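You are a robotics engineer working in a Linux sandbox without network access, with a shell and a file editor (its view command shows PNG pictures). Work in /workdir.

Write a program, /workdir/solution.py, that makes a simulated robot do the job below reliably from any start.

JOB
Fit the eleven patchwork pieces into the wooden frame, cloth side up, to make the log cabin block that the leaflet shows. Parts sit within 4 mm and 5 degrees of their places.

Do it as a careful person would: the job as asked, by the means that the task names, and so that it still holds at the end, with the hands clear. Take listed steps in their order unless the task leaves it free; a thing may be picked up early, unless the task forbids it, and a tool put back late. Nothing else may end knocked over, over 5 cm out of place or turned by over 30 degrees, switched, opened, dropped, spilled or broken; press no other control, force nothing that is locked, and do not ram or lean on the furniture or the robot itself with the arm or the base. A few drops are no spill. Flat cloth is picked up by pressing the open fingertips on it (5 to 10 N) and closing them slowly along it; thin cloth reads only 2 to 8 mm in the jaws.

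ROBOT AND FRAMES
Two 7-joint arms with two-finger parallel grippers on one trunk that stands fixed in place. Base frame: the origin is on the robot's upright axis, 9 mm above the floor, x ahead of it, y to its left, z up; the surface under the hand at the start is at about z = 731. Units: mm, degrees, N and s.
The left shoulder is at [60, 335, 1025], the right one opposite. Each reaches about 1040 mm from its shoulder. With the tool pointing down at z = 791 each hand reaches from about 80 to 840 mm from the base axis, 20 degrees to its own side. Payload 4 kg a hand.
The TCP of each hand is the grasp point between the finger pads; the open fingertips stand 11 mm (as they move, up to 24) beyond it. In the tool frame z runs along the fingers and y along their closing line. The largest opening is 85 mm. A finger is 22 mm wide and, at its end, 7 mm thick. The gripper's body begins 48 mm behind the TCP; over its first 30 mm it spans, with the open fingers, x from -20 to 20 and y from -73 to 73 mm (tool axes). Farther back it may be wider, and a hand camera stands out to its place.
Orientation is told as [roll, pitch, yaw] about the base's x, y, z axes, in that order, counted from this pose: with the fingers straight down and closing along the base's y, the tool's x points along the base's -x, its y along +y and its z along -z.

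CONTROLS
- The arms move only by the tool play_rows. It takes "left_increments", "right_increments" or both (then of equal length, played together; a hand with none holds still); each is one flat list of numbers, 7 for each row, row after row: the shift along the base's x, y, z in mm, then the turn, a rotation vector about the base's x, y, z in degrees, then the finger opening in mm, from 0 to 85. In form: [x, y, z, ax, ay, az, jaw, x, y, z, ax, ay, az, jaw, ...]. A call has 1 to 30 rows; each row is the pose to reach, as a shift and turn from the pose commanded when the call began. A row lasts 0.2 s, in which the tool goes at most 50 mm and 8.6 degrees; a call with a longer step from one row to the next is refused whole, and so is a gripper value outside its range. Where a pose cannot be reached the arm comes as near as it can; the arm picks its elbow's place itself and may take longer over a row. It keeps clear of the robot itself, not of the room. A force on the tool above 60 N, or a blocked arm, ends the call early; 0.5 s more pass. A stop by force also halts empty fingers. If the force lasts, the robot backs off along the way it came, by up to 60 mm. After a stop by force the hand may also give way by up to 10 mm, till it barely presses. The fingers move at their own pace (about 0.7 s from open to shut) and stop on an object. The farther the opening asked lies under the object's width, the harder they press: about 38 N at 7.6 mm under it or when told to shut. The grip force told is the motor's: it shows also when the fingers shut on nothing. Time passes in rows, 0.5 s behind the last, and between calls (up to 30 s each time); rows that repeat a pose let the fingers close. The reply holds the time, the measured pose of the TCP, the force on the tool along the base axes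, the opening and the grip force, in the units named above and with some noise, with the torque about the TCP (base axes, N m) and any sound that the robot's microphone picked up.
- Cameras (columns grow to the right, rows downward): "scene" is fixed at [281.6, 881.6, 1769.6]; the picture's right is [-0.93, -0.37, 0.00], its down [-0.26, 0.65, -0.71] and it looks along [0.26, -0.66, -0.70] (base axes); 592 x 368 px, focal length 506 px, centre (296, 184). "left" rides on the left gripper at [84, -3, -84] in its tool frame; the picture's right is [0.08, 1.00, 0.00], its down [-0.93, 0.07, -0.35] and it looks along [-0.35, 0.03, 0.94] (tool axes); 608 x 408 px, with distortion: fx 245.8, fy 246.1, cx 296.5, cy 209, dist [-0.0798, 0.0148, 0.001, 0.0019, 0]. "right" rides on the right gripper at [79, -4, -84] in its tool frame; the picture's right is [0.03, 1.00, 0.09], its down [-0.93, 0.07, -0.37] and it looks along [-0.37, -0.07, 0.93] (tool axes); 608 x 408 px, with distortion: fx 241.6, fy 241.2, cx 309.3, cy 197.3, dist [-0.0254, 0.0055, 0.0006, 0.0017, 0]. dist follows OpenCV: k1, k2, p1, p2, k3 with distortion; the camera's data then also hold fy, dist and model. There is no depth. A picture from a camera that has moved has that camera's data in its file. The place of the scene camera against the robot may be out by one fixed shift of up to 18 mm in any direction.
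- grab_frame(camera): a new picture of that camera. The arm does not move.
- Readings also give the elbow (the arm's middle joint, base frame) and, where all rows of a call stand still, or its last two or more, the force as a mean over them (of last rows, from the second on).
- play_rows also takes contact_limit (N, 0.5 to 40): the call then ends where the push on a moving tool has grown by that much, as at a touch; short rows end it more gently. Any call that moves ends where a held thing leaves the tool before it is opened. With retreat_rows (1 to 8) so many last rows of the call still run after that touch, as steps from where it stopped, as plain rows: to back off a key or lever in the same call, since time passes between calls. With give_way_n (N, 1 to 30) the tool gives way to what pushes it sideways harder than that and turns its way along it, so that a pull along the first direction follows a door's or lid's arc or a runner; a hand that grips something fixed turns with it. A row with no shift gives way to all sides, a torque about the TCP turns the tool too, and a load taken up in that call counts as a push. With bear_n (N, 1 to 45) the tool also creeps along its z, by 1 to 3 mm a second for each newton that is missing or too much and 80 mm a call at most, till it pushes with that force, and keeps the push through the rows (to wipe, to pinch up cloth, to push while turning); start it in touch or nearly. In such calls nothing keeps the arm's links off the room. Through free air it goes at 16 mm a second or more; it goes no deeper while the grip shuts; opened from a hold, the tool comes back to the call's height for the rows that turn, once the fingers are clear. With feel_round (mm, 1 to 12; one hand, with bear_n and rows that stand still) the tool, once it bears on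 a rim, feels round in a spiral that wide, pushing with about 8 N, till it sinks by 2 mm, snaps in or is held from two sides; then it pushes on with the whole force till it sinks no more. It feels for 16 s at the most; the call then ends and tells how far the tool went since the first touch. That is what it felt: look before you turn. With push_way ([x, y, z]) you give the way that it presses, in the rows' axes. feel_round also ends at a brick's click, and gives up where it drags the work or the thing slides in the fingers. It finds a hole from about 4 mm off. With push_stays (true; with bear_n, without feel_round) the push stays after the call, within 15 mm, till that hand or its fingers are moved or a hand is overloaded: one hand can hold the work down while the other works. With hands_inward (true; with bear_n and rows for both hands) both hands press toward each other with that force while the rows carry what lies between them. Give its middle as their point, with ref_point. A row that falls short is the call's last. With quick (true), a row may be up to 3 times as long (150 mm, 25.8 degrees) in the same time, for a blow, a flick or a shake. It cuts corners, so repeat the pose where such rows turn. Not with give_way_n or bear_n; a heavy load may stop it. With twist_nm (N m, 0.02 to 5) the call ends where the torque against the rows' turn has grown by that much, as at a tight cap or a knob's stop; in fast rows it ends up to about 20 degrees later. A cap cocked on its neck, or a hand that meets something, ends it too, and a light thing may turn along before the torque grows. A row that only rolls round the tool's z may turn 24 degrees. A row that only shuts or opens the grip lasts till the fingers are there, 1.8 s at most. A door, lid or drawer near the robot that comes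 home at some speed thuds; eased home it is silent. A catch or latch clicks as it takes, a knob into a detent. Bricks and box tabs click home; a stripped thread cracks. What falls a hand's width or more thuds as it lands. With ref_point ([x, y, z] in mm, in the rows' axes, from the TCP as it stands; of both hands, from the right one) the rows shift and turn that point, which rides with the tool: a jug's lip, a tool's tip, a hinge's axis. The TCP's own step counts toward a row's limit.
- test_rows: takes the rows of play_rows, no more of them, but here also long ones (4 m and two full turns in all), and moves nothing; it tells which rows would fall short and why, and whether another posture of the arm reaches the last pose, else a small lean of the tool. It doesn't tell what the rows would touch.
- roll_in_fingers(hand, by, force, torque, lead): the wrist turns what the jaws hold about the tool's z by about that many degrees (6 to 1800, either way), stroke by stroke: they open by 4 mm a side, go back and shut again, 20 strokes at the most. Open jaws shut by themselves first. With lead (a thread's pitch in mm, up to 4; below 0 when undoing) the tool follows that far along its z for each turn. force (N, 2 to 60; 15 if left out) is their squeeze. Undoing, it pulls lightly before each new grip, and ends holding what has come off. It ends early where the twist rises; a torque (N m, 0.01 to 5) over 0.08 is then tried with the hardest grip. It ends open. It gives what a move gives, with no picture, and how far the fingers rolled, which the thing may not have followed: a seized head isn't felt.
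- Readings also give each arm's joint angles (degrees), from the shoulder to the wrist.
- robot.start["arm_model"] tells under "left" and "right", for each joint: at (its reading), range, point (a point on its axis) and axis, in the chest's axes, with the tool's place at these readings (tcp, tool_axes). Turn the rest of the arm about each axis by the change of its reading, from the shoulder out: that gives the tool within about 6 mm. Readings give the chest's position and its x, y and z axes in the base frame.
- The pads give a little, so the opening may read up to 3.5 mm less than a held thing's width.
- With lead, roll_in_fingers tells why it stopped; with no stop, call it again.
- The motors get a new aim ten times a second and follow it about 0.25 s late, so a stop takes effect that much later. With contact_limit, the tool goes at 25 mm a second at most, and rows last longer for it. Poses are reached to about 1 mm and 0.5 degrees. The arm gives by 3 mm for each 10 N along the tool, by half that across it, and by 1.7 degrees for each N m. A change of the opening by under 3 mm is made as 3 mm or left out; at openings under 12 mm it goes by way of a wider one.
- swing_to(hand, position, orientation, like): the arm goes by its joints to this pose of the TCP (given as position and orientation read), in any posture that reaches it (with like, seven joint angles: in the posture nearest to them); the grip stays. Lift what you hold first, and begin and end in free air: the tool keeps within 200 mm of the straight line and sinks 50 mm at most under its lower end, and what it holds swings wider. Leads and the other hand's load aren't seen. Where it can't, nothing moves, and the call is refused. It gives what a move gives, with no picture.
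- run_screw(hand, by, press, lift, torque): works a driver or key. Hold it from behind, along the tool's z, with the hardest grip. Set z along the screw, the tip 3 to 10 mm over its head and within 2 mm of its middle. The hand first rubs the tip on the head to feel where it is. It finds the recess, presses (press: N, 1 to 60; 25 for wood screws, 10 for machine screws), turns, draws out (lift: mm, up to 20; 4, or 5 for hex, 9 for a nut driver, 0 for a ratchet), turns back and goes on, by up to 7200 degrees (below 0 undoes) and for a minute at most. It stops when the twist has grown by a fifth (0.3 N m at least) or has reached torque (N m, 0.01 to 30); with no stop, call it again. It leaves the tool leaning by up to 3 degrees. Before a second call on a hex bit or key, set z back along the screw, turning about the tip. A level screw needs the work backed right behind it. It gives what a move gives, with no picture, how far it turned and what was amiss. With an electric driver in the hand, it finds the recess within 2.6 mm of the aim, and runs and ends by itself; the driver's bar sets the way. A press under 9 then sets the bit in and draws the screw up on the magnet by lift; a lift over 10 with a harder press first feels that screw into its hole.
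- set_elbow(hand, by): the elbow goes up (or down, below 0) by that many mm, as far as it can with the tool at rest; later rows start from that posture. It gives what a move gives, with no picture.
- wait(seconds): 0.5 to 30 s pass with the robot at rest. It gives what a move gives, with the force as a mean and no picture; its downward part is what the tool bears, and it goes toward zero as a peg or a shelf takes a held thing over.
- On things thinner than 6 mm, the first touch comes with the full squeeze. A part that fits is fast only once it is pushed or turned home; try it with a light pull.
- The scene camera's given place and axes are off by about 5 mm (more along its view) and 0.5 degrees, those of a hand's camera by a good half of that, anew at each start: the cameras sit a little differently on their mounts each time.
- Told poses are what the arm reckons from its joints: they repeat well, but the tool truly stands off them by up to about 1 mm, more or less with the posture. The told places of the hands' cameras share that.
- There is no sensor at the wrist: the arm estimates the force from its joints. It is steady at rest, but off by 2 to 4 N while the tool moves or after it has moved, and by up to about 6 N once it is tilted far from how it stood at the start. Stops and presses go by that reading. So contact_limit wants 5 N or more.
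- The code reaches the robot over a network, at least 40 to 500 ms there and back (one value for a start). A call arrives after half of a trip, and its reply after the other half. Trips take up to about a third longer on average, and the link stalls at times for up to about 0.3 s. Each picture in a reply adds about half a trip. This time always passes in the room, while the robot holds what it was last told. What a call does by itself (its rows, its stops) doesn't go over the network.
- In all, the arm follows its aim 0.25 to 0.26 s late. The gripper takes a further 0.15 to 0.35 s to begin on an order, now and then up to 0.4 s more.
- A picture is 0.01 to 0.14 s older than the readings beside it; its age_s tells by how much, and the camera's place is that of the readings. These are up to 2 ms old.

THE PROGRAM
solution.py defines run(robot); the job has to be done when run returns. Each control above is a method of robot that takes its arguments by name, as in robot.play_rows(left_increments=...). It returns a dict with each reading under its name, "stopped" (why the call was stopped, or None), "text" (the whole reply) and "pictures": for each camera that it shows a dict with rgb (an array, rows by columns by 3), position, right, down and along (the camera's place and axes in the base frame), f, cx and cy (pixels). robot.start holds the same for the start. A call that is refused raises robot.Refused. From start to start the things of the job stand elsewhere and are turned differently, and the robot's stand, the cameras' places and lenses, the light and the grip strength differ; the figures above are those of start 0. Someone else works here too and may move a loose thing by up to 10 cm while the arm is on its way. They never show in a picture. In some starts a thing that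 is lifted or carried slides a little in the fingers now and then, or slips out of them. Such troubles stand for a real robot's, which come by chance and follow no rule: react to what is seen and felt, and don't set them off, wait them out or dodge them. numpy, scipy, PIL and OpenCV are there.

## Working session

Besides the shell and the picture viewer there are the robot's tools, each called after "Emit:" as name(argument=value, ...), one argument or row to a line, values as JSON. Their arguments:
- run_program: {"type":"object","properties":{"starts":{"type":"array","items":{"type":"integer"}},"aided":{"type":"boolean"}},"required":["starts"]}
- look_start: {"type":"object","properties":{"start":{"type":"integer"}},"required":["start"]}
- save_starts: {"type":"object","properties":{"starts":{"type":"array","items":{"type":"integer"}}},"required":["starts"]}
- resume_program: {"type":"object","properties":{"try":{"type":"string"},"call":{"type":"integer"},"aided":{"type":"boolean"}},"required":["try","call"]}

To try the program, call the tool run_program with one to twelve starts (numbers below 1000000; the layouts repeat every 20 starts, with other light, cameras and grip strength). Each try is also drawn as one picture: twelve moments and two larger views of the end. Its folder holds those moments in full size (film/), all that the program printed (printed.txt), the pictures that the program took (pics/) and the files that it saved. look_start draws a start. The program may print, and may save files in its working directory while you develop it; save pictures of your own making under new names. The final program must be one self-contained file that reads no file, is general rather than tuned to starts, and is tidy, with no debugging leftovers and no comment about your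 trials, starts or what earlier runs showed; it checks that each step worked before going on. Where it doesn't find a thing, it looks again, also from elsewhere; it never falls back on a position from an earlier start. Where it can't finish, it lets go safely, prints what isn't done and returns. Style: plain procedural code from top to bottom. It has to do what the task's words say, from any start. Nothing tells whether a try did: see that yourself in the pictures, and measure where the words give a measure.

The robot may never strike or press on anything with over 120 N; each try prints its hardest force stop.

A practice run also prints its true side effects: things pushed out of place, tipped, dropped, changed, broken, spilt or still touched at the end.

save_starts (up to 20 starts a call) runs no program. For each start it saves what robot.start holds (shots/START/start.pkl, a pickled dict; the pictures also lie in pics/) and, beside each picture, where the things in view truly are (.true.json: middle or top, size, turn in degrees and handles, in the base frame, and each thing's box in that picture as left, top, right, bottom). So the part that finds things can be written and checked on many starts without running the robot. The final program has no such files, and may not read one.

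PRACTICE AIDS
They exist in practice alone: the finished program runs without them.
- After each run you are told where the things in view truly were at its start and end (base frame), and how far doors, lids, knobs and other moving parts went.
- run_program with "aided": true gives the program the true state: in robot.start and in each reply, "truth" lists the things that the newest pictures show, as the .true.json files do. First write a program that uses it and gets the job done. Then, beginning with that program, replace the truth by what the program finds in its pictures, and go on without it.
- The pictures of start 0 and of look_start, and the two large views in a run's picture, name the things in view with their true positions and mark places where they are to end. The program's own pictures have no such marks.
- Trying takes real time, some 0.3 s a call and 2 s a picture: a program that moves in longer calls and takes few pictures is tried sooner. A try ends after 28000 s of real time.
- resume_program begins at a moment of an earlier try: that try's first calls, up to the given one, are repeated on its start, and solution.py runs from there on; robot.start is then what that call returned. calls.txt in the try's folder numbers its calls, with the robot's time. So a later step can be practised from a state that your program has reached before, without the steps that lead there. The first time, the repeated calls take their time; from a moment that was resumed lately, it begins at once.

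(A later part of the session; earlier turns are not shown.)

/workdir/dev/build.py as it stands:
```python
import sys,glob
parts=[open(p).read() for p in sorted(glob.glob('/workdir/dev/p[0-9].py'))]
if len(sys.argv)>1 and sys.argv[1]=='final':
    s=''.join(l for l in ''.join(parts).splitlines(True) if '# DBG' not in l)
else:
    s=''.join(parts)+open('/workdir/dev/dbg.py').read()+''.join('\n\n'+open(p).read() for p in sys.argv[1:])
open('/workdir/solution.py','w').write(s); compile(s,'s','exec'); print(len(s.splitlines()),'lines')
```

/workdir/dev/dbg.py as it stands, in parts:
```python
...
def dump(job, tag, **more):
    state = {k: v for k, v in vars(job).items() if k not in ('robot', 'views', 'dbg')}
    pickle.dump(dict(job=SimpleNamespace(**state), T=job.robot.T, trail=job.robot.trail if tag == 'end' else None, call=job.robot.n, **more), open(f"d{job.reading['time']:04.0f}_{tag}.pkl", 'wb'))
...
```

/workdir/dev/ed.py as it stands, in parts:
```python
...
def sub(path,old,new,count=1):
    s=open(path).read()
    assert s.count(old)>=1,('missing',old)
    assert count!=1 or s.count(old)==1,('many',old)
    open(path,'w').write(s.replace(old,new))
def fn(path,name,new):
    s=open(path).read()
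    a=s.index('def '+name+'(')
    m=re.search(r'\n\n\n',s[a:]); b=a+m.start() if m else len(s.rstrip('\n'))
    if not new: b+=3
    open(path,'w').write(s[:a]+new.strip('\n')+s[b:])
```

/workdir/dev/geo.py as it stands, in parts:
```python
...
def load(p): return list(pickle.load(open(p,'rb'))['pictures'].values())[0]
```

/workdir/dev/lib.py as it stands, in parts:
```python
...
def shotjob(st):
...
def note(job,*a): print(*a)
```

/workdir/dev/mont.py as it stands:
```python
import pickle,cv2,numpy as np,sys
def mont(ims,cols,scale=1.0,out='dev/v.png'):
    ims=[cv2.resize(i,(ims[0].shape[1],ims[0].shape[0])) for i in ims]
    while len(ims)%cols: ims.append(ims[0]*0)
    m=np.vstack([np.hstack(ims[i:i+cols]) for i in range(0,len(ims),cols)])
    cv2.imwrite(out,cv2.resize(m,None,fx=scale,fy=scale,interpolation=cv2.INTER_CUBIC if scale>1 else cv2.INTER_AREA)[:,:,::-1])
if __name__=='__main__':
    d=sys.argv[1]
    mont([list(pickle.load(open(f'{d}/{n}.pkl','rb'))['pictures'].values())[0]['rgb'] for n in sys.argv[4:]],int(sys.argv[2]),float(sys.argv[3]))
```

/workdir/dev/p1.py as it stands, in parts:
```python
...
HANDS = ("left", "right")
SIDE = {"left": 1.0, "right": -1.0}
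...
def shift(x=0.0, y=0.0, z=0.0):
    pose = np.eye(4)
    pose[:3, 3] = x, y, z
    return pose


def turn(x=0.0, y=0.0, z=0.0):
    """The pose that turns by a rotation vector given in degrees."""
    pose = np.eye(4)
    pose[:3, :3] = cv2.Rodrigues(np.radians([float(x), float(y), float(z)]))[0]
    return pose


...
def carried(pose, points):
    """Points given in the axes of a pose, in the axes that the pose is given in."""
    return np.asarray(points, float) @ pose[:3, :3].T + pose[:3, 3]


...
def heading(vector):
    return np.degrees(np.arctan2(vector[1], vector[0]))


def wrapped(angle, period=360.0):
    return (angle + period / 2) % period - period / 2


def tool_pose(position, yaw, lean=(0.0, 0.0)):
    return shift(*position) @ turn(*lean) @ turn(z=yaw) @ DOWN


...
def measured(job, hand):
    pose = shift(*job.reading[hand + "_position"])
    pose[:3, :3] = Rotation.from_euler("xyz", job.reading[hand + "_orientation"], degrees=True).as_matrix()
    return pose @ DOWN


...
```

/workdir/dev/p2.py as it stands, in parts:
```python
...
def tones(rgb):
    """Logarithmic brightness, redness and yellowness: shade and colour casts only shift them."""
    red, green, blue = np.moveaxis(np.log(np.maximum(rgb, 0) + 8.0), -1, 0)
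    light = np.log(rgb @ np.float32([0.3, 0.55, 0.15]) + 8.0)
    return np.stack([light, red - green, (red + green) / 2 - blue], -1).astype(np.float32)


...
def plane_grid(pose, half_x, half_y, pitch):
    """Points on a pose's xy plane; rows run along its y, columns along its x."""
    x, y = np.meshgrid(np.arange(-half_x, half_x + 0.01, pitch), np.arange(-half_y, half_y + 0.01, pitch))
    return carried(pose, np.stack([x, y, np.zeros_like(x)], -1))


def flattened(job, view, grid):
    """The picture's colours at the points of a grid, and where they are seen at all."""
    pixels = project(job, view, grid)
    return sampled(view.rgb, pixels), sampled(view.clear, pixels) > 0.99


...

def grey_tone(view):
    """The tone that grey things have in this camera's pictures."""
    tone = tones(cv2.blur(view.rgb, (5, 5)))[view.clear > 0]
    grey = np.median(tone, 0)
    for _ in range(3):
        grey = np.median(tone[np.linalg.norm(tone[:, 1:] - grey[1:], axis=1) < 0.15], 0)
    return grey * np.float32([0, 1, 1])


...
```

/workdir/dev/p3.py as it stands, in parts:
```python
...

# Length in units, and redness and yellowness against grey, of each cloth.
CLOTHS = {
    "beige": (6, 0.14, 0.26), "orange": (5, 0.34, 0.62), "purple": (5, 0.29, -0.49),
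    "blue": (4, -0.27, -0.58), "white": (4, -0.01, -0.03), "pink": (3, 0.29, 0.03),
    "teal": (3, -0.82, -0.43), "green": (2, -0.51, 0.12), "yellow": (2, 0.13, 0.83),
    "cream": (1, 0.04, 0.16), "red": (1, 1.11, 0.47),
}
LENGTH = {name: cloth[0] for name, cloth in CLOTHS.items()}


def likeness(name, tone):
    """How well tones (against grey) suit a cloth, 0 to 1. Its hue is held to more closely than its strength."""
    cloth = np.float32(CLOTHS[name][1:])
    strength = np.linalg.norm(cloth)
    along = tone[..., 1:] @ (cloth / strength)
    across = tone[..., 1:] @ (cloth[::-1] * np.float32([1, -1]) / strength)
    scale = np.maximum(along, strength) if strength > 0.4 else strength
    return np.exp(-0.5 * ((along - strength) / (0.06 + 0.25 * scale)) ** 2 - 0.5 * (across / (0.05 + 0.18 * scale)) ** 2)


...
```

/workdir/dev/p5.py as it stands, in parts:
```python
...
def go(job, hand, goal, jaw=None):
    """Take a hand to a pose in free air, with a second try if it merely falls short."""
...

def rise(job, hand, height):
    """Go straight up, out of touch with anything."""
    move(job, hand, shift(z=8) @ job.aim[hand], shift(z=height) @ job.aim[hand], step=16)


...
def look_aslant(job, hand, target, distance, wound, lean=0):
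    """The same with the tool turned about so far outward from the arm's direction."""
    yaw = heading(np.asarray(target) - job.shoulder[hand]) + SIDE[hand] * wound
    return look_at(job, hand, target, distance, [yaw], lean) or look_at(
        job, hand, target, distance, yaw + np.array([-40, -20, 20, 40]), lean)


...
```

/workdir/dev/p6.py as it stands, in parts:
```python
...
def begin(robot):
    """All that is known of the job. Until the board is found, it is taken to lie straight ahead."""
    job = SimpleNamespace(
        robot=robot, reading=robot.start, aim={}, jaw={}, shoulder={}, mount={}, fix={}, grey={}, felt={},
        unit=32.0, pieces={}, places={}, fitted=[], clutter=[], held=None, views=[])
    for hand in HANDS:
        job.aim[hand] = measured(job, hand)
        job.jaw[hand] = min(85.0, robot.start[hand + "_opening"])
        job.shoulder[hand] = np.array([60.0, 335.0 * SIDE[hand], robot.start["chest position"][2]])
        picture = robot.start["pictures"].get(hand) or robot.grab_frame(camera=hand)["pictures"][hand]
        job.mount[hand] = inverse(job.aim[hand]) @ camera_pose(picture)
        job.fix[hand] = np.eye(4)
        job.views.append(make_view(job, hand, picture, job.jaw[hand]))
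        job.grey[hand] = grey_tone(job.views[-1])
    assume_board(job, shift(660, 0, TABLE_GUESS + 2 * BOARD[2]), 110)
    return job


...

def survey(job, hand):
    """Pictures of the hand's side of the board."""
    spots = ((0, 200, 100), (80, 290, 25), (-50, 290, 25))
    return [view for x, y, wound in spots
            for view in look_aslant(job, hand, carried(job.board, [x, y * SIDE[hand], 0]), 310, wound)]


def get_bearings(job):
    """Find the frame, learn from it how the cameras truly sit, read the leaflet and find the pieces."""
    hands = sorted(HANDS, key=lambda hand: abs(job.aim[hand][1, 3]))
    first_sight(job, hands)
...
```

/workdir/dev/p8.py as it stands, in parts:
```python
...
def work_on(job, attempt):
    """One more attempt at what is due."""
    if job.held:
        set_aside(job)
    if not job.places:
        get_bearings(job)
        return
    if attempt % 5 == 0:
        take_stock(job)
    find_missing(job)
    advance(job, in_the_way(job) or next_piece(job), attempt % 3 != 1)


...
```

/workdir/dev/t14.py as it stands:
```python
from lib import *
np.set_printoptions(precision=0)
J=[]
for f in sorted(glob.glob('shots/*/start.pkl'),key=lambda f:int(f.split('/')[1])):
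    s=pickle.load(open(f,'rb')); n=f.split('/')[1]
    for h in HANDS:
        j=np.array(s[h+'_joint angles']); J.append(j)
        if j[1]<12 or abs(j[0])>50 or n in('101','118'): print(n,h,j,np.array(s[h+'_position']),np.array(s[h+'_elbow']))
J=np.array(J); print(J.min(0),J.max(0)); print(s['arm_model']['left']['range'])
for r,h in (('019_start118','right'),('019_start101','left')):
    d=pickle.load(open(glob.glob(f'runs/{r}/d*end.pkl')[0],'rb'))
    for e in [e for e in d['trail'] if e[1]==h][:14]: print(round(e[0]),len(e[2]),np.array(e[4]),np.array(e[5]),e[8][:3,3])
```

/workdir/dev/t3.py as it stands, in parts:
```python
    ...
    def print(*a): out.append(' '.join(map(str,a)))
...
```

```bash
cd /workdir && export OMP_NUM_THREADS=1; python3 dev/t14.py | head -30 | grep -E '^1[4-9][0-9] |^\[ ' ; cat > dev/t16.py <<'E'
from lib import *
D=[]
for f in sorted(glob.glob('shots/*/start.pkl'),key=lambda f:int(f.split('/')[1])):
    st=int(f.split('/')[1]); s=pickle.load(open(f,'rb')); job=begin(SimpleNamespace(start=s))
    for v in job.views:
        d=json.load(open(f'shots/{st}/pics/000_{v.hand}.true.json')); d=d if isinstance(d,list) else d.get('things',d)
        for t in d:
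            if 'patchwork' in t['name']:
                n=t['name'].split()[0]
                if t['tilt']>15: print('tilt',st,n,t['tilt'])
                rgb,seen=flattened(job,v,plane_grid(shift(*t['centre'])@turn(z=t['yaw'])@shift(z=8),t['size'][0]/2-8,8,2))
                if seen.all(): D.append((st,v.hand,n,rgb.mean((0,1)),job.grey[v.hand]))
pickle.dump(D,open('dev/cols.pkl','wb'))
im=np.full((1000,1200,3),60,np.uint8); xy=lambda t:(int(560+t[0]*400),int(620-t[1]*400))
for st,h,n,rgb,g in D:
    t=(tones(rgb)-g)[1:]; c=np.mean([r for _,_,m,r,_ in D if m==n],0); c=c/c.max()*255
    cv2.circle(im,xy(t),3,tuple(map(int,c)),-1)
for n,c in CLOTHS.items():
    cv2.drawMarker(im,xy(c[1:]),(0,0,0)); L=sorted((round(float(min(1,2.5*likeness(n,tones(r)-g))),2),st) for st,h,m,r,g in D if m==n); print(n,len(L),L[:5],np.mean([l<.8 for l,_ in L]).round(2))
mont([im],1,.8)
E
python3 dev/t16.py
```

```text
155 left [ -9.  12. -35.  89.   7.  81. 153.] [ 413.  202. 1080.] [ 140.  349. 1438.]
156 left [127. -44.  74.  89.  43. 102. 131.] [ 441.  318. 1092.] [ 242.  551. 1333.]
183 left [127. -45.  78.  95.  44.  95. 130.] [ 444.  314. 1051.] [ 245.  555. 1328.]
196 left [126. -44.  75.  92.  43.  98. 131.] [ 440.  320. 1072.] [ 239.  556. 1332.]
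[ -96.  -45. -116.   41.  -33.   70. -163.] [134.  49.  88.  96.  49. 117. 175.]
tilt 3 yellow 17
tilt 3 yellow 17
tilt 4 cream 20
tilt 4 orange 17
tilt 4 cream 20
tilt 4 orange 17
tilt 7 pink 21
tilt 7 orange 26
tilt 7 pink 21
tilt 7 orange 26
tilt 10 cream 23
tilt 10 yellow 20
tilt 10 cream 23
tilt 10 yellow 20
tilt 14 yellow 16
tilt 14 yellow 16
tilt 17 blue 21
tilt 17 blue 21
tilt 43 yellow 17
tilt 43 yellow 17
tilt 44 cream 20
tilt 44 orange 17
tilt 44 cream 20
tilt 44 orange 17
tilt 47 pink 21
tilt 47 orange 26
tilt 47 pink 21
tilt 47 orange 26
tilt 50 cream 23
tilt 50 yellow 20
tilt 50 cream 23
tilt 50 yellow 20
tilt 54 yellow 16
tilt 54 yellow 16
tilt 57 blue 21
tilt 57 blue 21
tilt 123 yellow 17
tilt 123 yellow 17
tilt 124 cream 20
tilt 124 orange 17
tilt 124 cream 20
tilt 124 orange 17
tilt 127 pink 21
tilt 127 orange 26
tilt 127 pink 21
tilt 127 orange 26
tilt 130 cream 23
tilt 130 yellow 20
tilt 130 cream 23
tilt 130 yellow 20
tilt 134 yellow 16
tilt 134 yellow 16
tilt 143 yellow 17
tilt 143 yellow 17
tilt 144 cream 20
tilt 144 orange 17
tilt 144 cream 20
tilt 144 orange 17
tilt 147 pink 21
tilt 147 orange 26
tilt 147 pink 21
tilt 147 orange 26
tilt 150 cream 23
tilt 150 yellow 20
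tilt 150 cream 23
tilt 150 yellow 20
tilt 154 yellow 16
tilt 154 yellow 16
tilt 157 blue 21
tilt 157 blue 21
tilt 163 yellow 17
tilt 163 yellow 17
tilt 164 cream 20
tilt 164 orange 17
tilt 164 cream 20
tilt 164 orange 17
tilt 167 pink 21
tilt 167 orange 26
tilt 167 pink 21
tilt 167 orange 26
tilt 170 cream 23
tilt 170 yellow 20
tilt 170 cream 23
tilt 170 yellow 20
tilt 174 yellow 16
tilt 174 yellow 16
tilt 177 blue 21
tilt 177 blue 21
tilt 183 yellow 17
tilt 183 yellow 17
tilt 184 cream 20
tilt 184 orange 17
tilt 184 cream 20
tilt 184 orange 17
tilt 187 pink 21
tilt 187 orange 26
tilt 187 pink 21
tilt 187 orange 26
tilt 190 cream 23
tilt 190 yellow 20
tilt 190 cream 23
tilt 190 yellow 20
tilt 194 yellow 16
tilt 194 yellow 16
tilt 197 blue 21
tilt 197 blue 21
beige 76 [(0.61, 159), (1.0, 1), (1.0, 1), (1.0, 2), (1.0, 4)] 0.01
orange 96 [(0.27, 47), (0.38, 187), (0.94, 159), (1.0, 0), (1.0, 1)] 0.02
purple 170 [(0.42, 165), (0.96, 154), (1.0, 1), (1.0, 3), (1.0, 3)] 0.01
blue 145 [(1.0, 0), (1.0, 0), (1.0, 1), (1.0, 2), (1.0, 4)] 0.0
white 182 [(0.03, 159), (0.19, 195), (0.22, 145), (0.56, 179), (0.59, 123)] 0.04
pink 150 [(0.01, 140), (0.05, 180), (0.36, 159), (1.0, 0), (1.0, 1)] 0.02
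teal 135 [(1.0, 0), (1.0, 0), (1.0, 4), (1.0, 5), (1.0, 6)] 0.0
green 163 [(1.0, 0), (1.0, 1), (1.0, 2), (1.0, 3), (1.0, 3)] 0.0
yellow 157 [(0.31, 190), (0.51, 50), (0.64, 159), (0.72, 150), (0.8, 55)] 0.03
cream 208 [(1.0, 0), (1.0, 0), (1.0, 1), (1.0, 1), (1.0, 2)] 0.0
red 219 [(0.22, 193), (0.53, 102), (0.62, 159), (0.65, 199), (0.7, 52)] 0.03
```

View /workdir/dev/v.png

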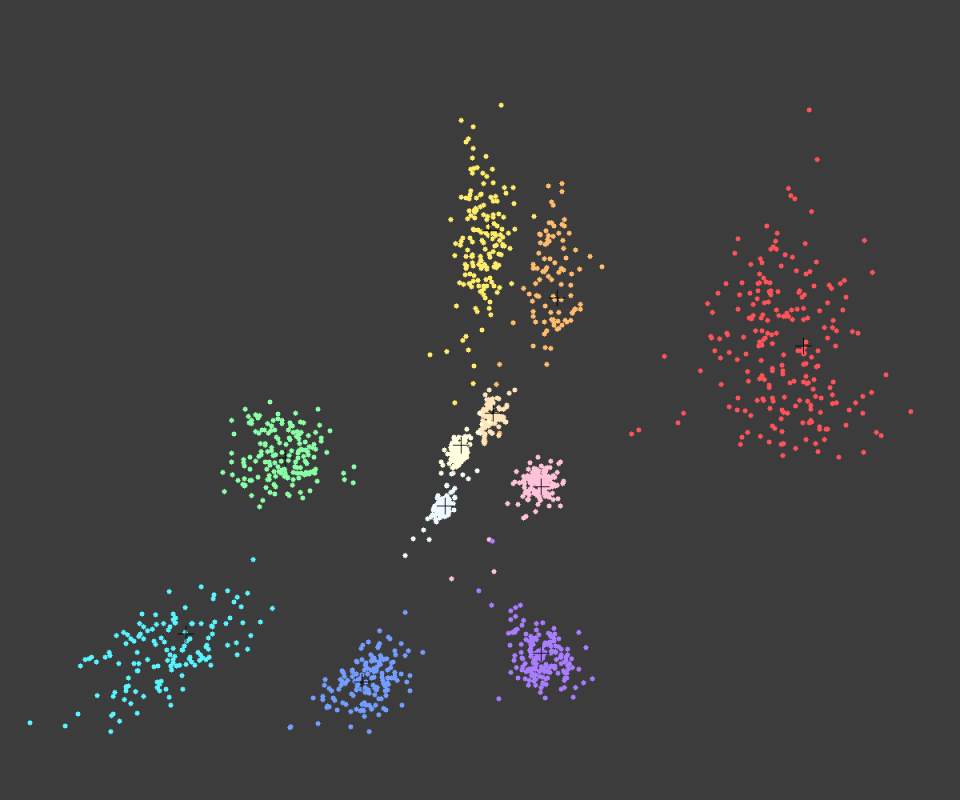

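```bash
cd /workdir && export OMP_NUM_THREADS=1; cat > dev/t17.py <<'E'
from lib import *
D=pickle.load(open('dev/cols.pkl','rb'))
for n in CLOTHS:
    X=np.array([(tones(r)-g)[1:] for st,h,m,r,g in D if m==n]); k=np.ones(len(X),bool)
    for _ in range(4):
        m,C=X[k].mean(0),np.cov(X[k].T); k=np.einsum('ij,jk,ik->i',X-m,np.linalg.inv(C),X-m)<13
    U=2.3**2*C+.055**2*np.eye(2)+.13**2*np.outer(m,m); w,v=np.linalg.eigh(U); s=np.hypot(*CLOTHS[n][1:])
    print(n,m,np.sqrt(w[::-1]),round(wrapped(heading(v[:,1])-45,180)+45),'old',round(.06+.25*s,2),round(.05+.18*s,2),round(wrapped(heading(m)-45,180)+45))
E
python3 dev/t17.py; grep -n "CLOTHS\[" dev/p*.py; python3 -c "
import sys; sys.path.insert(0,'dev')
from mont import *
mont([cv2.imread(f'shots/{s}/pics/000_{h}.png')[:,:,::-1] for s in (159,195,145) for h in ('left','right')],3,.6)"
```

```text
beige [0.14 0.25] [0.11 0.07] 70 old 0.13 0.1 61
orange [0.33 0.68] [0.32 0.13] 84 old 0.24 0.18 64
purple [ 0.3 -0.5] [0.18 0.12] 127 old 0.2 0.15 120
blue [-0.25 -0.58] [0.22 0.13] 46 old 0.22 0.17 66
white [-0.02 -0.03] [0.07 0.06] 56 old 0.07 0.06 63
pink [0.29 0.04] [0.1  0.09] 29 old 0.13 0.1 8
teal [-0.88 -0.49] [0.39 0.18] 30 old 0.29 0.22 29
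green [-0.52  0.13] [0.21 0.18] -6 old 0.19 0.14 -14
yellow [0.11 0.79] [0.38 0.12] 87 old 0.27 0.2 82
cream [0.03 0.14] [0.08 0.06] 70 old 0.1 0.08 77
red [1.06 0.47] [0.45 0.33] 94 old 0.36 0.27 24
dev/p3.py:20:    cloth = np.float32(CLOTHS[name][1:])
dev/p3.py:213:    contrast = 0.6 + 3 * np.hypot(*CLOTHS[name][1:])
```

View /workdir/dev/v.png

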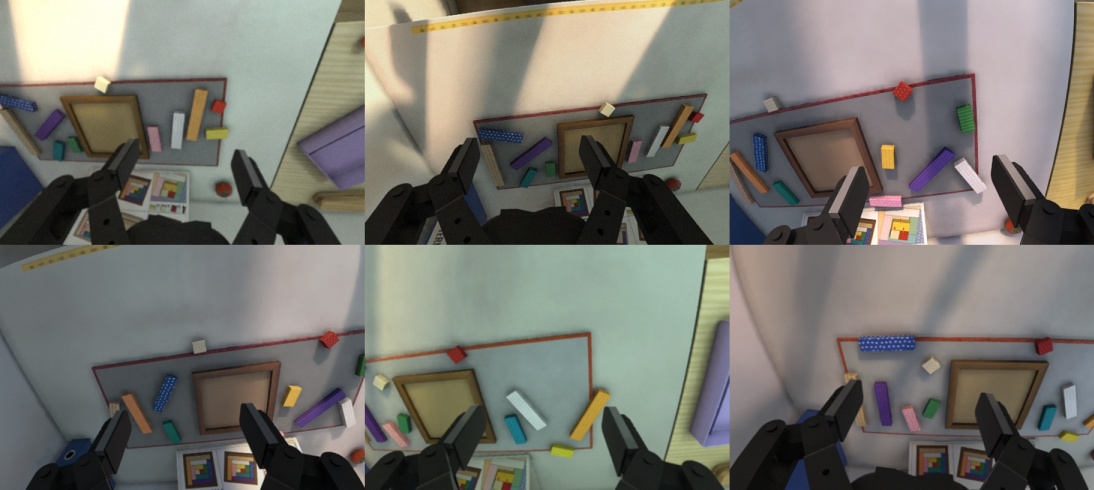

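```bash
cd /workdir && export OMP_NUM_THREADS=1; sed -i 's/+.13\*\*2\*np.outer(m,m)/+.14**2*np.outer(m,m)+.1**2*np.outer([.55,.83],[.55,.83])/' dev/t17.py; python3 dev/t17.py | cut -d o -f1-9 | sed 's/ old.*//'; cat > dev/t18.py <<'E'
from lib import *
R=[]
for f in sorted(glob.glob('shots/*/start.pkl')):
    st=int(f.split('/')[1]); job,T=shotjob(st)
    if job is None: continue
    best=None
    for v in job.views:
        rgb,seen=flattened(job,v,plane_grid(job.board,200,420,5))
        if seen.mean()>.3:
            l=rgb[seen].max(-1); c=(float((l>250).mean()),float(np.median(l)),float(np.percentile(l,95)/np.percentile(l,15)),st,v.rgb.astype(np.uint8))
            R.append(c)
ims=[]
for k,sg in ((0,-1),(1,1),(2,-1)):
    S=[]; 
    for r in sorted(R,key=lambda r:sg*r[k]):
        if r[3] not in [s[3] for s in S]: S.append(r)
    print([(r[3],round(r[k],2)) for r in S[:8]]); ims+=[r[4] for r in S[:4]]
mont(ims,4,.55)
E
python3 dev/t18.py
```

```text
beige [0.14 0.25] [0.15 0.08] 62
orange [0.33 0.68] [0.33 0.14] 81
purple [ 0.3 -0.5] [0.19 0.15] 111
blue [-0.25 -0.58] [0.24 0.14] 49
white [-0.02 -0.03] [0.12 0.06] 56
pink [0.29 0.04] [0.14 0.1 ] 51
teal [-0.88 -0.49] [0.4  0.18] 32
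green [-0.52  0.13] [0.22 0.19] 21
yellow [0.11 0.79] [0.39 0.13] 85
cream [0.03 0.14] [0.12 0.06] 59
red [1.06 0.47] [0.46 0.34] 91
[(55, 0.15), (159, 0.02), (177, 0.02), (10, 0.01), (14, 0.0), (181, 0.0), (134, 0.0), (195, 0.0)]
[(56, 76.12), (159, 82.44), (182, 83.81), (193, 86.74), (191, 88.0), (120, 88.76), (130, 89.22), (163, 90.04)]
[(159, 2.73), (195, 2.63), (135, 2.47), (193, 2.45), (121, 2.43), (1, 2.43), (17, 2.36), (199, 2.36)]
```

View /workdir/dev/v.png

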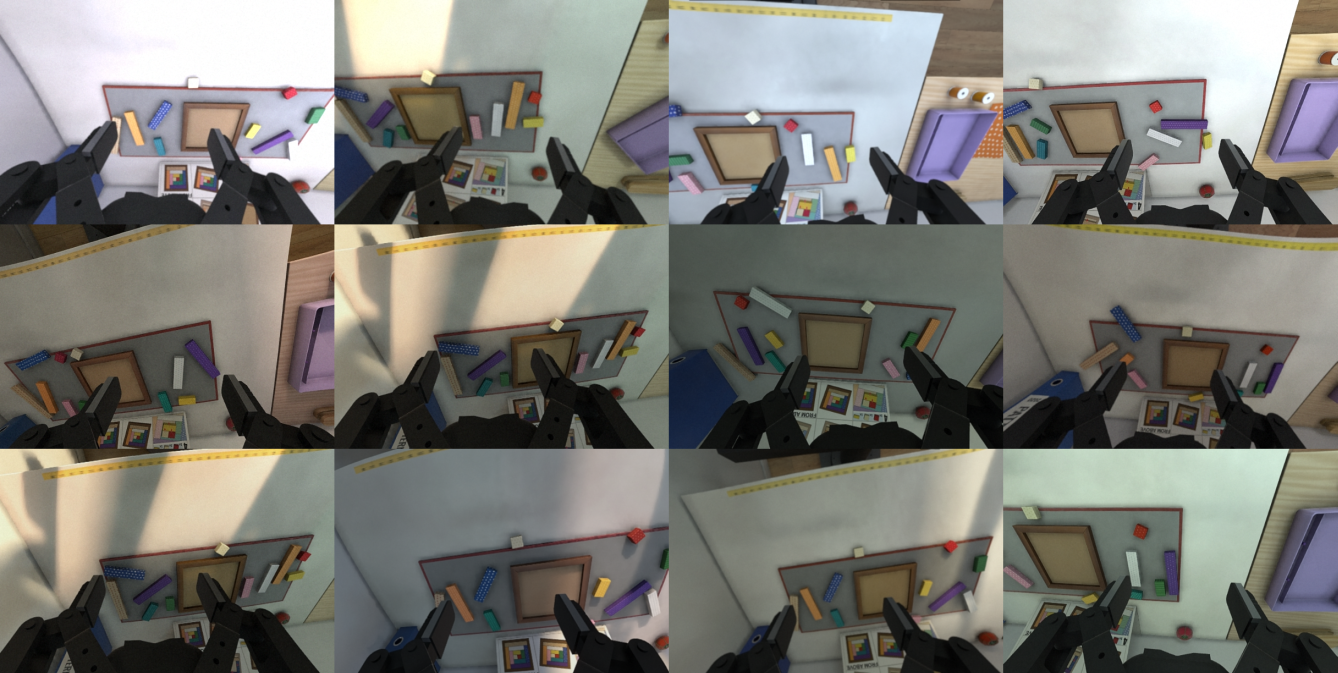

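```bash
cd /workdir && cat > dev/e.py <<'E'
from ed import *
s=open('dev/p3.py').read()
a=s.index('# Length in units'); b=s.index('LENGTH = ')
s=s[:a]+'''# For each cloth: its length in units, its redness and yellowness against grey, and how these vary with
# dye and light: most along a direction (in degrees), and less across it.
CLOTHS = {
    "beige": (6, (0.14, 0.25), 62, (0.15, 0.09)),
    "orange": (5, (0.33, 0.68), 78, (0.32, 0.15)),
    "purple": (5, (0.30, -0.50), 111, (0.20, 0.16)),
    "blue": (4, (-0.25, -0.58), 52, (0.24, 0.16)),
    "white": (4, (-0.02, -0.03), 56, (0.10, 0.06)),
    "pink": (3, (0.29, 0.04), 45, (0.14, 0.10)),
    "teal": (3, (-0.88, -0.49), 32, (0.38, 0.20)),
    "green": (2, (-0.52, 0.13), 21, (0.21, 0.19)),
    "yellow": (2, (0.11, 0.81), 85, (0.36, 0.15)),
    "cream": (1, (0.04, 0.15), 62, (0.11, 0.07)),
    "red": (1, (1.06, 0.52), 91, (0.48, 0.34)),
}
'''+s[b:]
open('dev/p3.py','w').write(s)
fn('dev/p3.py','likeness','''
def likeness(name, tone):
    """How well tones (against grey) suit a cloth, 0 to 1."""
    _, cloth, direction, spread = CLOTHS[name]
    off = (tone[..., 1:] - np.float32(cloth)) @ np.float32(turn(z=direction)[:2, :2] / spread)
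    return np.exp(-0.5 * (off ** 2).sum(-1))
''')
sub('dev/p3.py','np.hypot(*CLOTHS[name][1:])','np.hypot(*CLOTHS[name][1])')
sub('dev/p2.py','''def grey_tone(view):
    """The tone that grey things have in this camera's pictures."""
    tone = tones(cv2.blur(view.rgb, (5, 5)))[view.clear > 0]
''','''def grey_tone(views):
    """The tone that grey things have in these pictures of one camera."""
    tone = np.vstack([tones(cv2.blur(view.rgb, (5, 5)))[view.clear > 0] for view in views])
''')
sub('dev/p6.py','grey_tone(job.views[-1])','grey_tone(job.views[-1:])')
fn('dev/p6.py','survey','''
def survey(job, hand):
    """Pictures of the hand's side of the board. They also tell the colour of the light there."""
    spots = ((0, 200, 100), (80, 290, 25), (-50, 290, 25))
    views = [view for x, y, wound in spots
             for view in look_aslant(job, hand, carried(job.board, [x, y * SIDE[hand], 0]), 310, wound)]
    if views:
        job.grey[hand] = grey_tone(views)
    return views
''')
sub('dev/p5.py','''def rise(job''','''def straighten(job, hand):
    """If an arm's shoulder is turned far or bent backward, swing it into a posture well within its joints' limits."""
    angles = job.reading[hand + "_joint angles"]
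    if abs(angles[0]) > 75 or angles[1] < 12 or angles[5] < 0:
        go(job, hand, tool_pose([450, 290 * SIDE[hand], job.board[2, 3] + 300], 60 * SIDE[hand]))
        job.reading = job.robot.swing_to(
            hand=hand, position=job.reading[hand + "_position"], orientation=job.reading[hand + "_orientation"],
            like=[5, 15, 0, 90, 0, 75, 115])
        job.aim[hand] = measured(job, hand)
        note(job, 'swung', hand, np.array(angles), np.array(job.reading[hand + "_joint angles"]))  # DBG


def rise(job''')
sub('dev/p8.py','''    if not job.places:
''','''    for hand in HANDS:
        straighten(job, hand)
    if not job.places:
''')
E
PYTHONPATH=dev python3 dev/e.py; python3 dev/build.py; export OMP_NUM_THREADS=1; sed -i "/t\['tilt'\]>15/d; s/xy(c\[1:\])/xy(c[1])/" dev/t16.py; python3 dev/t16.py
```

```text
1958 lines
beige 76 [(0.86, 159), (1.0, 1), (1.0, 1), (1.0, 2), (1.0, 4)] 0.0
orange 96 [(0.47, 47), (0.65, 187), (1.0, 0), (1.0, 1), (1.0, 5)] 0.02
purple 170 [(0.36, 165), (0.81, 154), (1.0, 1), (1.0, 3), (1.0, 3)] 0.01
blue 145 [(1.0, 0), (1.0, 0), (1.0, 1), (1.0, 2), (1.0, 4)] 0.0
white 182 [(0.38, 159), (0.69, 195), (0.96, 145), (1.0, 0), (1.0, 2)] 0.01
pink 150 [(0.04, 140), (0.17, 180), (0.58, 159), (1.0, 0), (1.0, 1)] 0.02
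teal 135 [(1.0, 0), (1.0, 0), (1.0, 4), (1.0, 5), (1.0, 6)] 0.0
green 163 [(1.0, 0), (1.0, 1), (1.0, 2), (1.0, 3), (1.0, 3)] 0.0
yellow 157 [(0.83, 190), (0.96, 159), (1.0, 0), (1.0, 0), (1.0, 1)] 0.0
cream 208 [(1.0, 0), (1.0, 0), (1.0, 1), (1.0, 1), (1.0, 2)] 0.0
red 219 [(0.71, 159), (0.79, 52), (0.88, 193), (1.0, 0), (1.0, 0)] 0.01
```

Emit:
run_program(
  starts=[118,101,55,159,195],
  aided=true,
)

```text
start 118: the program ran to its end; ended at 747 s after 390 calls; force stops 0; side effects: none; picture: runs/024_start118/film.png
truly, at the start (base frame, mm): red patchwork square middle [548.0, -180.0, 751.0], turned 128.0 degrees; cream patchwork square middle [540.0, 302.0, 751.0], turned -84.0 degrees; yellow patchwork strip middle [834.0, -105.0, 751.0], turned -80.0 degrees; green patchwork strip middle [780.0, 330.0, 751.0], turned -100.0 degrees; teal patchwork strip middle [777.0, -229.0, 751.0], turned -178.0 degrees; pink patchwork strip middle [667.0, 136.0, 751.0], turned 36.0 degrees; white patchwork strip middle [669.0, 207.0, 751.0], turned 23.0 degrees; blue patchwork strip middle [562.0, -276.0, 751.0], turned -12.0 degrees; purple patchwork strip middle [610.0, 324.0, 751.0], turned 133.0 degrees; orange patchwork strip middle [742.0, -306.0, 751.0], turned -176.0 degrees; beige patchwork strip middle [736.0, -358.0, 751.0], turned -172.0 degrees; wooden block frame middle [684.0, -22.0, 750.0], turned -84.0 degrees; red-edged project board middle [684.0, -22.0, 738.0], turned -84.0 degrees
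truly, at the end (base frame, mm): red patchwork square middle [695.0, -2.0, 756.0], turned -174.0 degrees; cream patchwork square middle [699.0, -37.0, 756.0], turned -174.0 degrees; yellow patchwork strip middle [664.0, -22.0, 756.0], turned 96.0 degrees; green patchwork strip middle [675.0, 28.0, 756.0], turned -174.0 degrees; teal patchwork strip middle [728.0, -1.0, 756.0], turned -84.0 degrees; pink patchwork strip middle [703.0, -69.0, 756.0], turned 6.0 degrees; white patchwork strip middle [632.0, -28.0, 756.0], turned 96.0 degrees; blue patchwork strip middle [672.0, 60.0, 756.0], turned 6.0 degrees; purple patchwork strip middle [761.0, 4.0, 756.0], turned -84.0 degrees; orange patchwork strip middle [706.0, -101.0, 756.0], turned -174.0 degrees; beige patchwork strip middle [600.0, -31.0, 756.0], turned -84.0 degrees; orange thread reel middle [398.0, 679.0, 751.0], turned -84.0 degrees; case middle [602.0, 724.0, 758.0], turned -84.0 degrees
[28] swung right [ 79.6 -44.1  60.5  80.1  42.9 117.4 175.4] [  5.8  11.9   0.6  92.6  -0.4  75.5 114.8]
[111] bearings 0.8 32.4 missing [] ('binder out by', -9)
[472] indirect yellow grasp None slide ('right', 20, array([18.3, 26.7]))
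[488] indirect yellow grasp ('left', -10, 27) slide ('right', 18, array([-10.6,  59.1]))
[508] indirect yellow grasp ('left', -5, 17) slide ('right', 8, array([-10.8,  59. ]))
[533] indirect yellow grasp ('left', 5, 14) slide ('left', 7, array([-10.7,  59. ]))
[549] set aside yellow [-64.9 173.4  36.1]
[570] swung left [ 65.8  53.3  50.3 114.3  61.1  -8.8  73.4] [  4.   12.4  -2.1  93.1   0.4  74.6 113.9]
{'leaflet': 0.77, 'second': 0.35, 'frame': 0.93, 'confirm': 0.74, 'colour': 1.0}
All eleven pieces are fitted.

start 101: the program ran to its end; ended at 986 s after 477 calls; force stops 0; side effects: none; picture: runs/024_start101/film.png
truly, at the start (base frame, mm): red patchwork square middle [548.0, 298.0, 758.0], turned 119.0 degrees; cream patchwork square middle [505.0, -24.0, 758.0], turned -167.0 degrees; yellow patchwork strip middle [790.0, 240.0, 758.0], turned 52.0 degrees; green patchwork strip middle [639.0, -266.0, 758.0], turned -41.0 degrees; teal patchwork strip middle [709.0, 113.0, 758.0], turned 178.0 degrees; pink patchwork strip middle [766.0, -310.0, 758.0], turned -74.0 degrees; white patchwork strip middle [672.0, 172.0, 758.0], turned -173.0 degrees; blue patchwork strip middle [636.0, -421.0, 758.0], turned -143.0 degrees; purple patchwork strip middle [618.0, -320.0, 758.0], turned -20.0 degrees; orange patchwork strip middle [466.0, -189.0, 757.0], turned 129.0 degrees; beige patchwork strip middle [668.0, 318.0, 758.0], turned -122.0 degrees; wooden block frame middle [655.0, -52.0, 757.0], turned -94.0 degrees; red-edged project board middle [655.0, -52.0, 746.0], turned -94.0 degrees
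truly, at the end (base frame, mm): red patchwork square middle [670.0, -42.0, 763.0], turned 85.0 degrees; cream patchwork square middle [670.0, -75.0, 763.0], turned 176.0 degrees; yellow patchwork strip middle [638.0, -56.0, 763.0], turned -94.0 degrees; green patchwork strip middle [657.0, -9.0, 763.0], turned -4.0 degrees; teal patchwork strip middle [704.0, -45.0, 763.0], turned 86.0 degrees; pink patchwork strip middle [666.0, -106.0, 763.0], turned -4.0 degrees; white patchwork strip middle [607.0, -53.0, 763.0], turned -94.0 degrees; blue patchwork strip middle [660.0, 22.0, 763.0], turned -4.0 degrees; purple patchwork strip middle [735.0, -47.0, 763.0], turned 86.0 degrees; orange patchwork strip middle [665.0, -137.0, 763.0], turned 176.0 degrees; beige patchwork strip middle [576.0, -51.0, 763.0], turned -94.0 degrees; pattern binder middle [815.0, -592.0, 899.0], turned -87.0 degrees
[12] swung left [119.4 -31.4  88.4  96.3  31.5  85.3 146.1] [  6.6  11.9   0.8  92.5   0.2  75.4 113.9]
[97] bearings 0.82 31.37 missing [] ('binder out by', -18)
[158] indirect orange grasp ('right', 0, 0) slide None
[168] set aside orange [-145.2 -333.3   18. ]
[421] sight teal left 0.0 [-10.2   2.4   0. ] True ('true', [642.0, 90.0, 758.0], 177.0, 0)
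[427] indirect teal grasp ('left', 5, 6) slide None
[439] bad opening teal 19.1
[447] indirect teal grasp ('left', 10, 10) slide None
[457] bad opening teal 19.1
[471] sight teal left 0.75 [ 0.5 -4.9 -0. ] True ('true', [643.0, 79.0, 758.0], 175.0, 0)
[471] indirect teal grasp ('left', 10, 11) slide None
[481] bad opening teal 19.1
[553] doubtful cream [582.   25.1 779.5] 0.41 ('true', [505.0, -24.0, 758.0], -167.0, 0)
[556] indirect teal grasp ('left', 10, 10) slide None
[566] bad opening teal 19.1
[580] sight teal left 0.76 [ 0.6 -4.2 -0. ] True ('true', [644.0, 71.0, 758.0], 175.0, 0)
[580] indirect teal grasp ('left', 10, 13) slide ('left', 1, array([ 2.7, 31.3]))
[760] doubtful cream [580.4  40.5 779.5] 0.27 ('true', [505.0, -24.0, 758.0], -167.0, 0)
[782] doubtful cream [ 781.8 -112.9  767.4] 0.16 ('true', [505.0, -24.0, 758.0], -167.0, 0)
[791] doubtful cream [663.6 -75.  777.1] 0.11 ('true', [505.0, -24.0, 758.0], -167.0, 0)
[821] doubtful cream [581.7  23.1 779.5] 0.33 ('true', [505.0, -24.0, 758.0], -167.0, 0)
[835] doubtful cream [ 557.4 -127.8  779.5] 0.22 ('true', [505.0, -24.0, 758.0], -167.0, 0)
[861] doubtful cream [659.5 -41.1 777.8] 0.19 ('true', [505.0, -24.0, 758.0], -167.0, 0)
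[879] doubtful cream [581.7  23.7 779.5] 0.42 ('true', [505.0, -24.0, 758.0], -167.0, 0)
{'leaflet': 0.84, 'second': 0.4, 'frame': 0.98, 'confirm': 0.67, 'colour': 1.0}
All eleven pieces are fitted.

start 55: the program ran to its end; ended at 708 s after 341 calls; force stops 0; side effects: none; picture: runs/024_start55/film.png
truly, at the start (base frame, mm): red patchwork square middle [482.0, 230.0, 765.0], turned 137.0 degrees; cream patchwork square middle [477.0, -86.0, 756.0], turned -83.0 degrees; yellow patchwork strip middle [643.0, 170.0, 765.0], turned 171.0 degrees; green patchwork strip middle [557.0, 360.0, 765.0], turned -170.0 degrees; teal patchwork strip middle [756.0, -181.0, 765.0], turned -165.0 degrees; pink patchwork strip middle [799.0, 133.0, 765.0], turned -96.0 degrees; white patchwork strip middle [728.0, 376.0, 765.0], turned -149.0 degrees; blue patchwork strip middle [605.0, -188.0, 765.0], turned 153.0 degrees; purple patchwork strip middle [696.0, 271.0, 765.0], turned 138.0 degrees; orange patchwork strip middle [673.0, -277.0, 765.0], turned 14.0 degrees; beige patchwork strip middle [716.0, -355.0, 765.0], turned 169.0 degrees; wooden block frame middle [651.0, 13.0, 764.0], turned -86.0 degrees; red-edged project board middle [651.0, 13.0, 753.0], turned -86.0 degrees
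truly, at the end (base frame, mm): red patchwork square middle [663.0, 32.0, 770.0], turned 93.0 degrees; cream patchwork square middle [664.0, 0.0, 770.0], turned -86.0 degrees; yellow patchwork strip middle [633.0, 14.0, 770.0], turned 94.0 degrees; green patchwork strip middle [648.0, 63.0, 770.0], turned -176.0 degrees; teal patchwork strip middle [696.0, 34.0, 770.0], turned -86.0 degrees; pink patchwork strip middle [667.0, -31.0, 770.0], turned -176.0 degrees; white patchwork strip middle [602.0, 12.0, 770.0], turned -86.0 degrees; blue patchwork strip middle [644.0, 94.0, 770.0], turned -176.0 degrees; purple patchwork strip middle [726.0, 37.0, 770.0], turned 94.0 degrees; orange patchwork strip middle [669.0, -61.0, 770.0], turned 4.0 degrees; beige patchwork strip middle [571.0, 11.0, 770.0], turned -86.0 degrees; pattern binder middle [933.0, -509.0, 920.0], turned -86.0 degrees
[98] bearings 0.81 30.92 missing ['cream'] ('binder out by', -1)
[139] doubtful cream [ 642.3 -343.1  780.3] 0.51 ('true', [477.0, -86.0, 756.0], -83.0, 0)
[146] doubtful cream [476.6 -85.9 755.8] 0.88 ('true', [477.0, -86.0, 756.0], -83.0, 0)
[388] indirect pink grasp ('left', 10, 8) slide None
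[401] set aside pink [  0.2 254.1  29.8]
{'leaflet': 0.86, 'second': 0.44, 'frame': 0.99, 'confirm': 0.71, 'colour': 0.89}
All eleven pieces are fitted.

start 159: the program ran to its end; ended at 769 s after 351 calls; force stops 0; side effects: none; picture: runs/024_start159/film.png
truly, at the start (base frame, mm): red patchwork square middle [584.0, 433.0, 765.0], turned 167.0 degrees; cream patchwork square middle [552.0, 95.0, 765.0], turned -27.0 degrees; yellow patchwork strip middle [676.0, 446.0, 765.0], turned -79.0 degrees; green patchwork strip middle [795.0, -62.0, 765.0], turned 7.0 degrees; teal patchwork strip middle [839.0, -145.0, 765.0], turned -23.0 degrees; pink patchwork strip middle [725.0, 246.0, 765.0], turned 7.0 degrees; white patchwork strip middle [684.0, 321.0, 765.0], turned 179.0 degrees; blue patchwork strip middle [638.0, -229.0, 765.0], turned 80.0 degrees; purple patchwork strip middle [720.0, -137.0, 765.0], turned 133.0 degrees; orange patchwork strip middle [624.0, 373.0, 765.0], turned 176.0 degrees; beige patchwork strip middle [771.0, -268.0, 765.0], turned -172.0 degrees; wooden block frame middle [712.0, 85.0, 764.0], turned -83.0 degrees; red-edged project board middle [712.0, 85.0, 752.0], turned -83.0 degrees
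truly, at the end (base frame, mm): red patchwork square middle [726.0, 105.0, 770.0], turned 98.0 degrees; cream patchwork square middle [730.0, 71.0, 770.0], turned 8.0 degrees; yellow patchwork strip middle [693.0, 86.0, 770.0], turned -82.0 degrees; green patchwork strip middle [703.0, 139.0, 770.0], turned 8.0 degrees; teal patchwork strip middle [760.0, 111.0, 770.0], turned 97.0 degrees; pink patchwork strip middle [735.0, 38.0, 770.0], turned 8.0 degrees; white patchwork strip middle [660.0, 81.0, 770.0], turned 98.0 degrees; blue patchwork strip middle [700.0, 172.0, 770.0], turned 8.0 degrees; purple patchwork strip middle [794.0, 116.0, 770.0], turned 97.0 degrees; orange patchwork strip middle [740.0, 5.0, 770.0], turned -172.0 degrees; beige patchwork strip middle [627.0, 76.0, 770.0], turned -82.0 degrees
[124] bearings 0.83 33.87 missing ['cream'] ('binder out by', 9)
[156] doubtful cream [551.3  94.5 766. ] 0.67 ('true', [552.0, 95.0, 765.0], -27.0, 0)
[368] confirm blue -1.75 0.96 [-1.2 -0.4 -0.  -1.3] [-0.2  0.1 -1.4  0.  -0.3  1.1]
[528] confirm teal -2.37 0.97 [ 1.9 -3.   0.   3. ] [-0.3 -3.2 -1.4  0.  -0.   0.4]
[546] corrected teal [ 0.8 -3.2 -0.   2.9]
[606] confirm green -1.83 0.92 [-2.1 -2.7  0.   0.7] [ 0.  -2.5 -1.4  0.  -0.2  0.9]
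[668] sight cream left 0.65 [-0.1 -0.1  0. ] True ('true', [552.0, 95.0, 765.0], -27.0, 0)
[738] SLIP stopped in row 21 [724.4 101.2 805.4]
Trouble: the red piece slipped out of the fingers
[752] corrected red [-4.  -1.4  0.  -0.1]
{'leaflet': 0.9, 'second': 0.46, 'frame': 0.98, 'confirm': 0.68, 'colour': 1.0}
All eleven pieces are fitted.

start 195: the program ran to its end; ended at 624 s after 332 calls; force stops 0; side effects: none; picture: runs/024_start195/film.png
truly, at the start (base frame, mm): red patchwork square middle [482.0, 230.0, 765.0], turned 137.0 degrees; cream patchwork square middle [477.0, -86.0, 756.0], turned -83.0 degrees; yellow patchwork strip middle [643.0, 170.0, 765.0], turned 171.0 degrees; green patchwork strip middle [557.0, 360.0, 765.0], turned -170.0 degrees; teal patchwork strip middle [756.0, -180.0, 765.0], turned -165.0 degrees; pink patchwork strip middle [799.0, 133.0, 765.0], turned -96.0 degrees; white patchwork strip middle [728.0, 376.0, 765.0], turned -149.0 degrees; blue patchwork strip middle [605.0, -188.0, 765.0], turned 153.0 degrees; purple patchwork strip middle [696.0, 271.0, 765.0], turned 138.0 degrees; orange patchwork strip middle [673.0, -277.0, 765.0], turned 14.0 degrees; beige patchwork strip middle [716.0, -355.0, 765.0], turned 169.0 degrees; wooden block frame middle [651.0, 13.0, 764.0], turned -86.0 degrees; red-edged project board middle [651.0, 13.0, 753.0], turned -86.0 degrees
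truly, at the end (base frame, mm): red patchwork square middle [665.0, 29.0, 770.0], turned 94.0 degrees; cream patchwork square middle [668.0, -1.0, 770.0], turned -86.0 degrees; yellow patchwork strip middle [635.0, 12.0, 770.0], turned 94.0 degrees; green patchwork strip middle [647.0, 62.0, 770.0], turned -176.0 degrees; teal patchwork strip middle [697.0, 32.0, 770.0], turned -86.0 degrees; pink patchwork strip middle [670.0, -32.0, 770.0], turned -176.0 degrees; white patchwork strip middle [604.0, 11.0, 770.0], turned -86.0 degrees; blue patchwork strip middle [645.0, 93.0, 770.0], turned -176.0 degrees; purple patchwork strip middle [729.0, 36.0, 770.0], turned 94.0 degrees; orange patchwork strip middle [673.0, -62.0, 770.0], turned 4.0 degrees; beige patchwork strip middle [574.0, 9.0, 770.0], turned -86.0 degrees; orange thread reel middle [374.0, 695.0, 767.0], turned -47.0 degrees; case middle [577.0, 814.0, 774.0], turned -71.0 degrees; pattern binder middle [933.0, -509.0, 920.0], turned -86.0 degrees
[89] bearings 0.83 30.94 missing [] ('binder out by', 0)
[329] indirect pink grasp ('left', 10, 7) slide None
[340] set aside pink [  4.1 254.1  31.6]
{'leaflet': 0.88, 'second': 0.44, 'frame': 0.99, 'confirm': 0.71, 'colour': 0.94}
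All eleven pieces are fitted.
```

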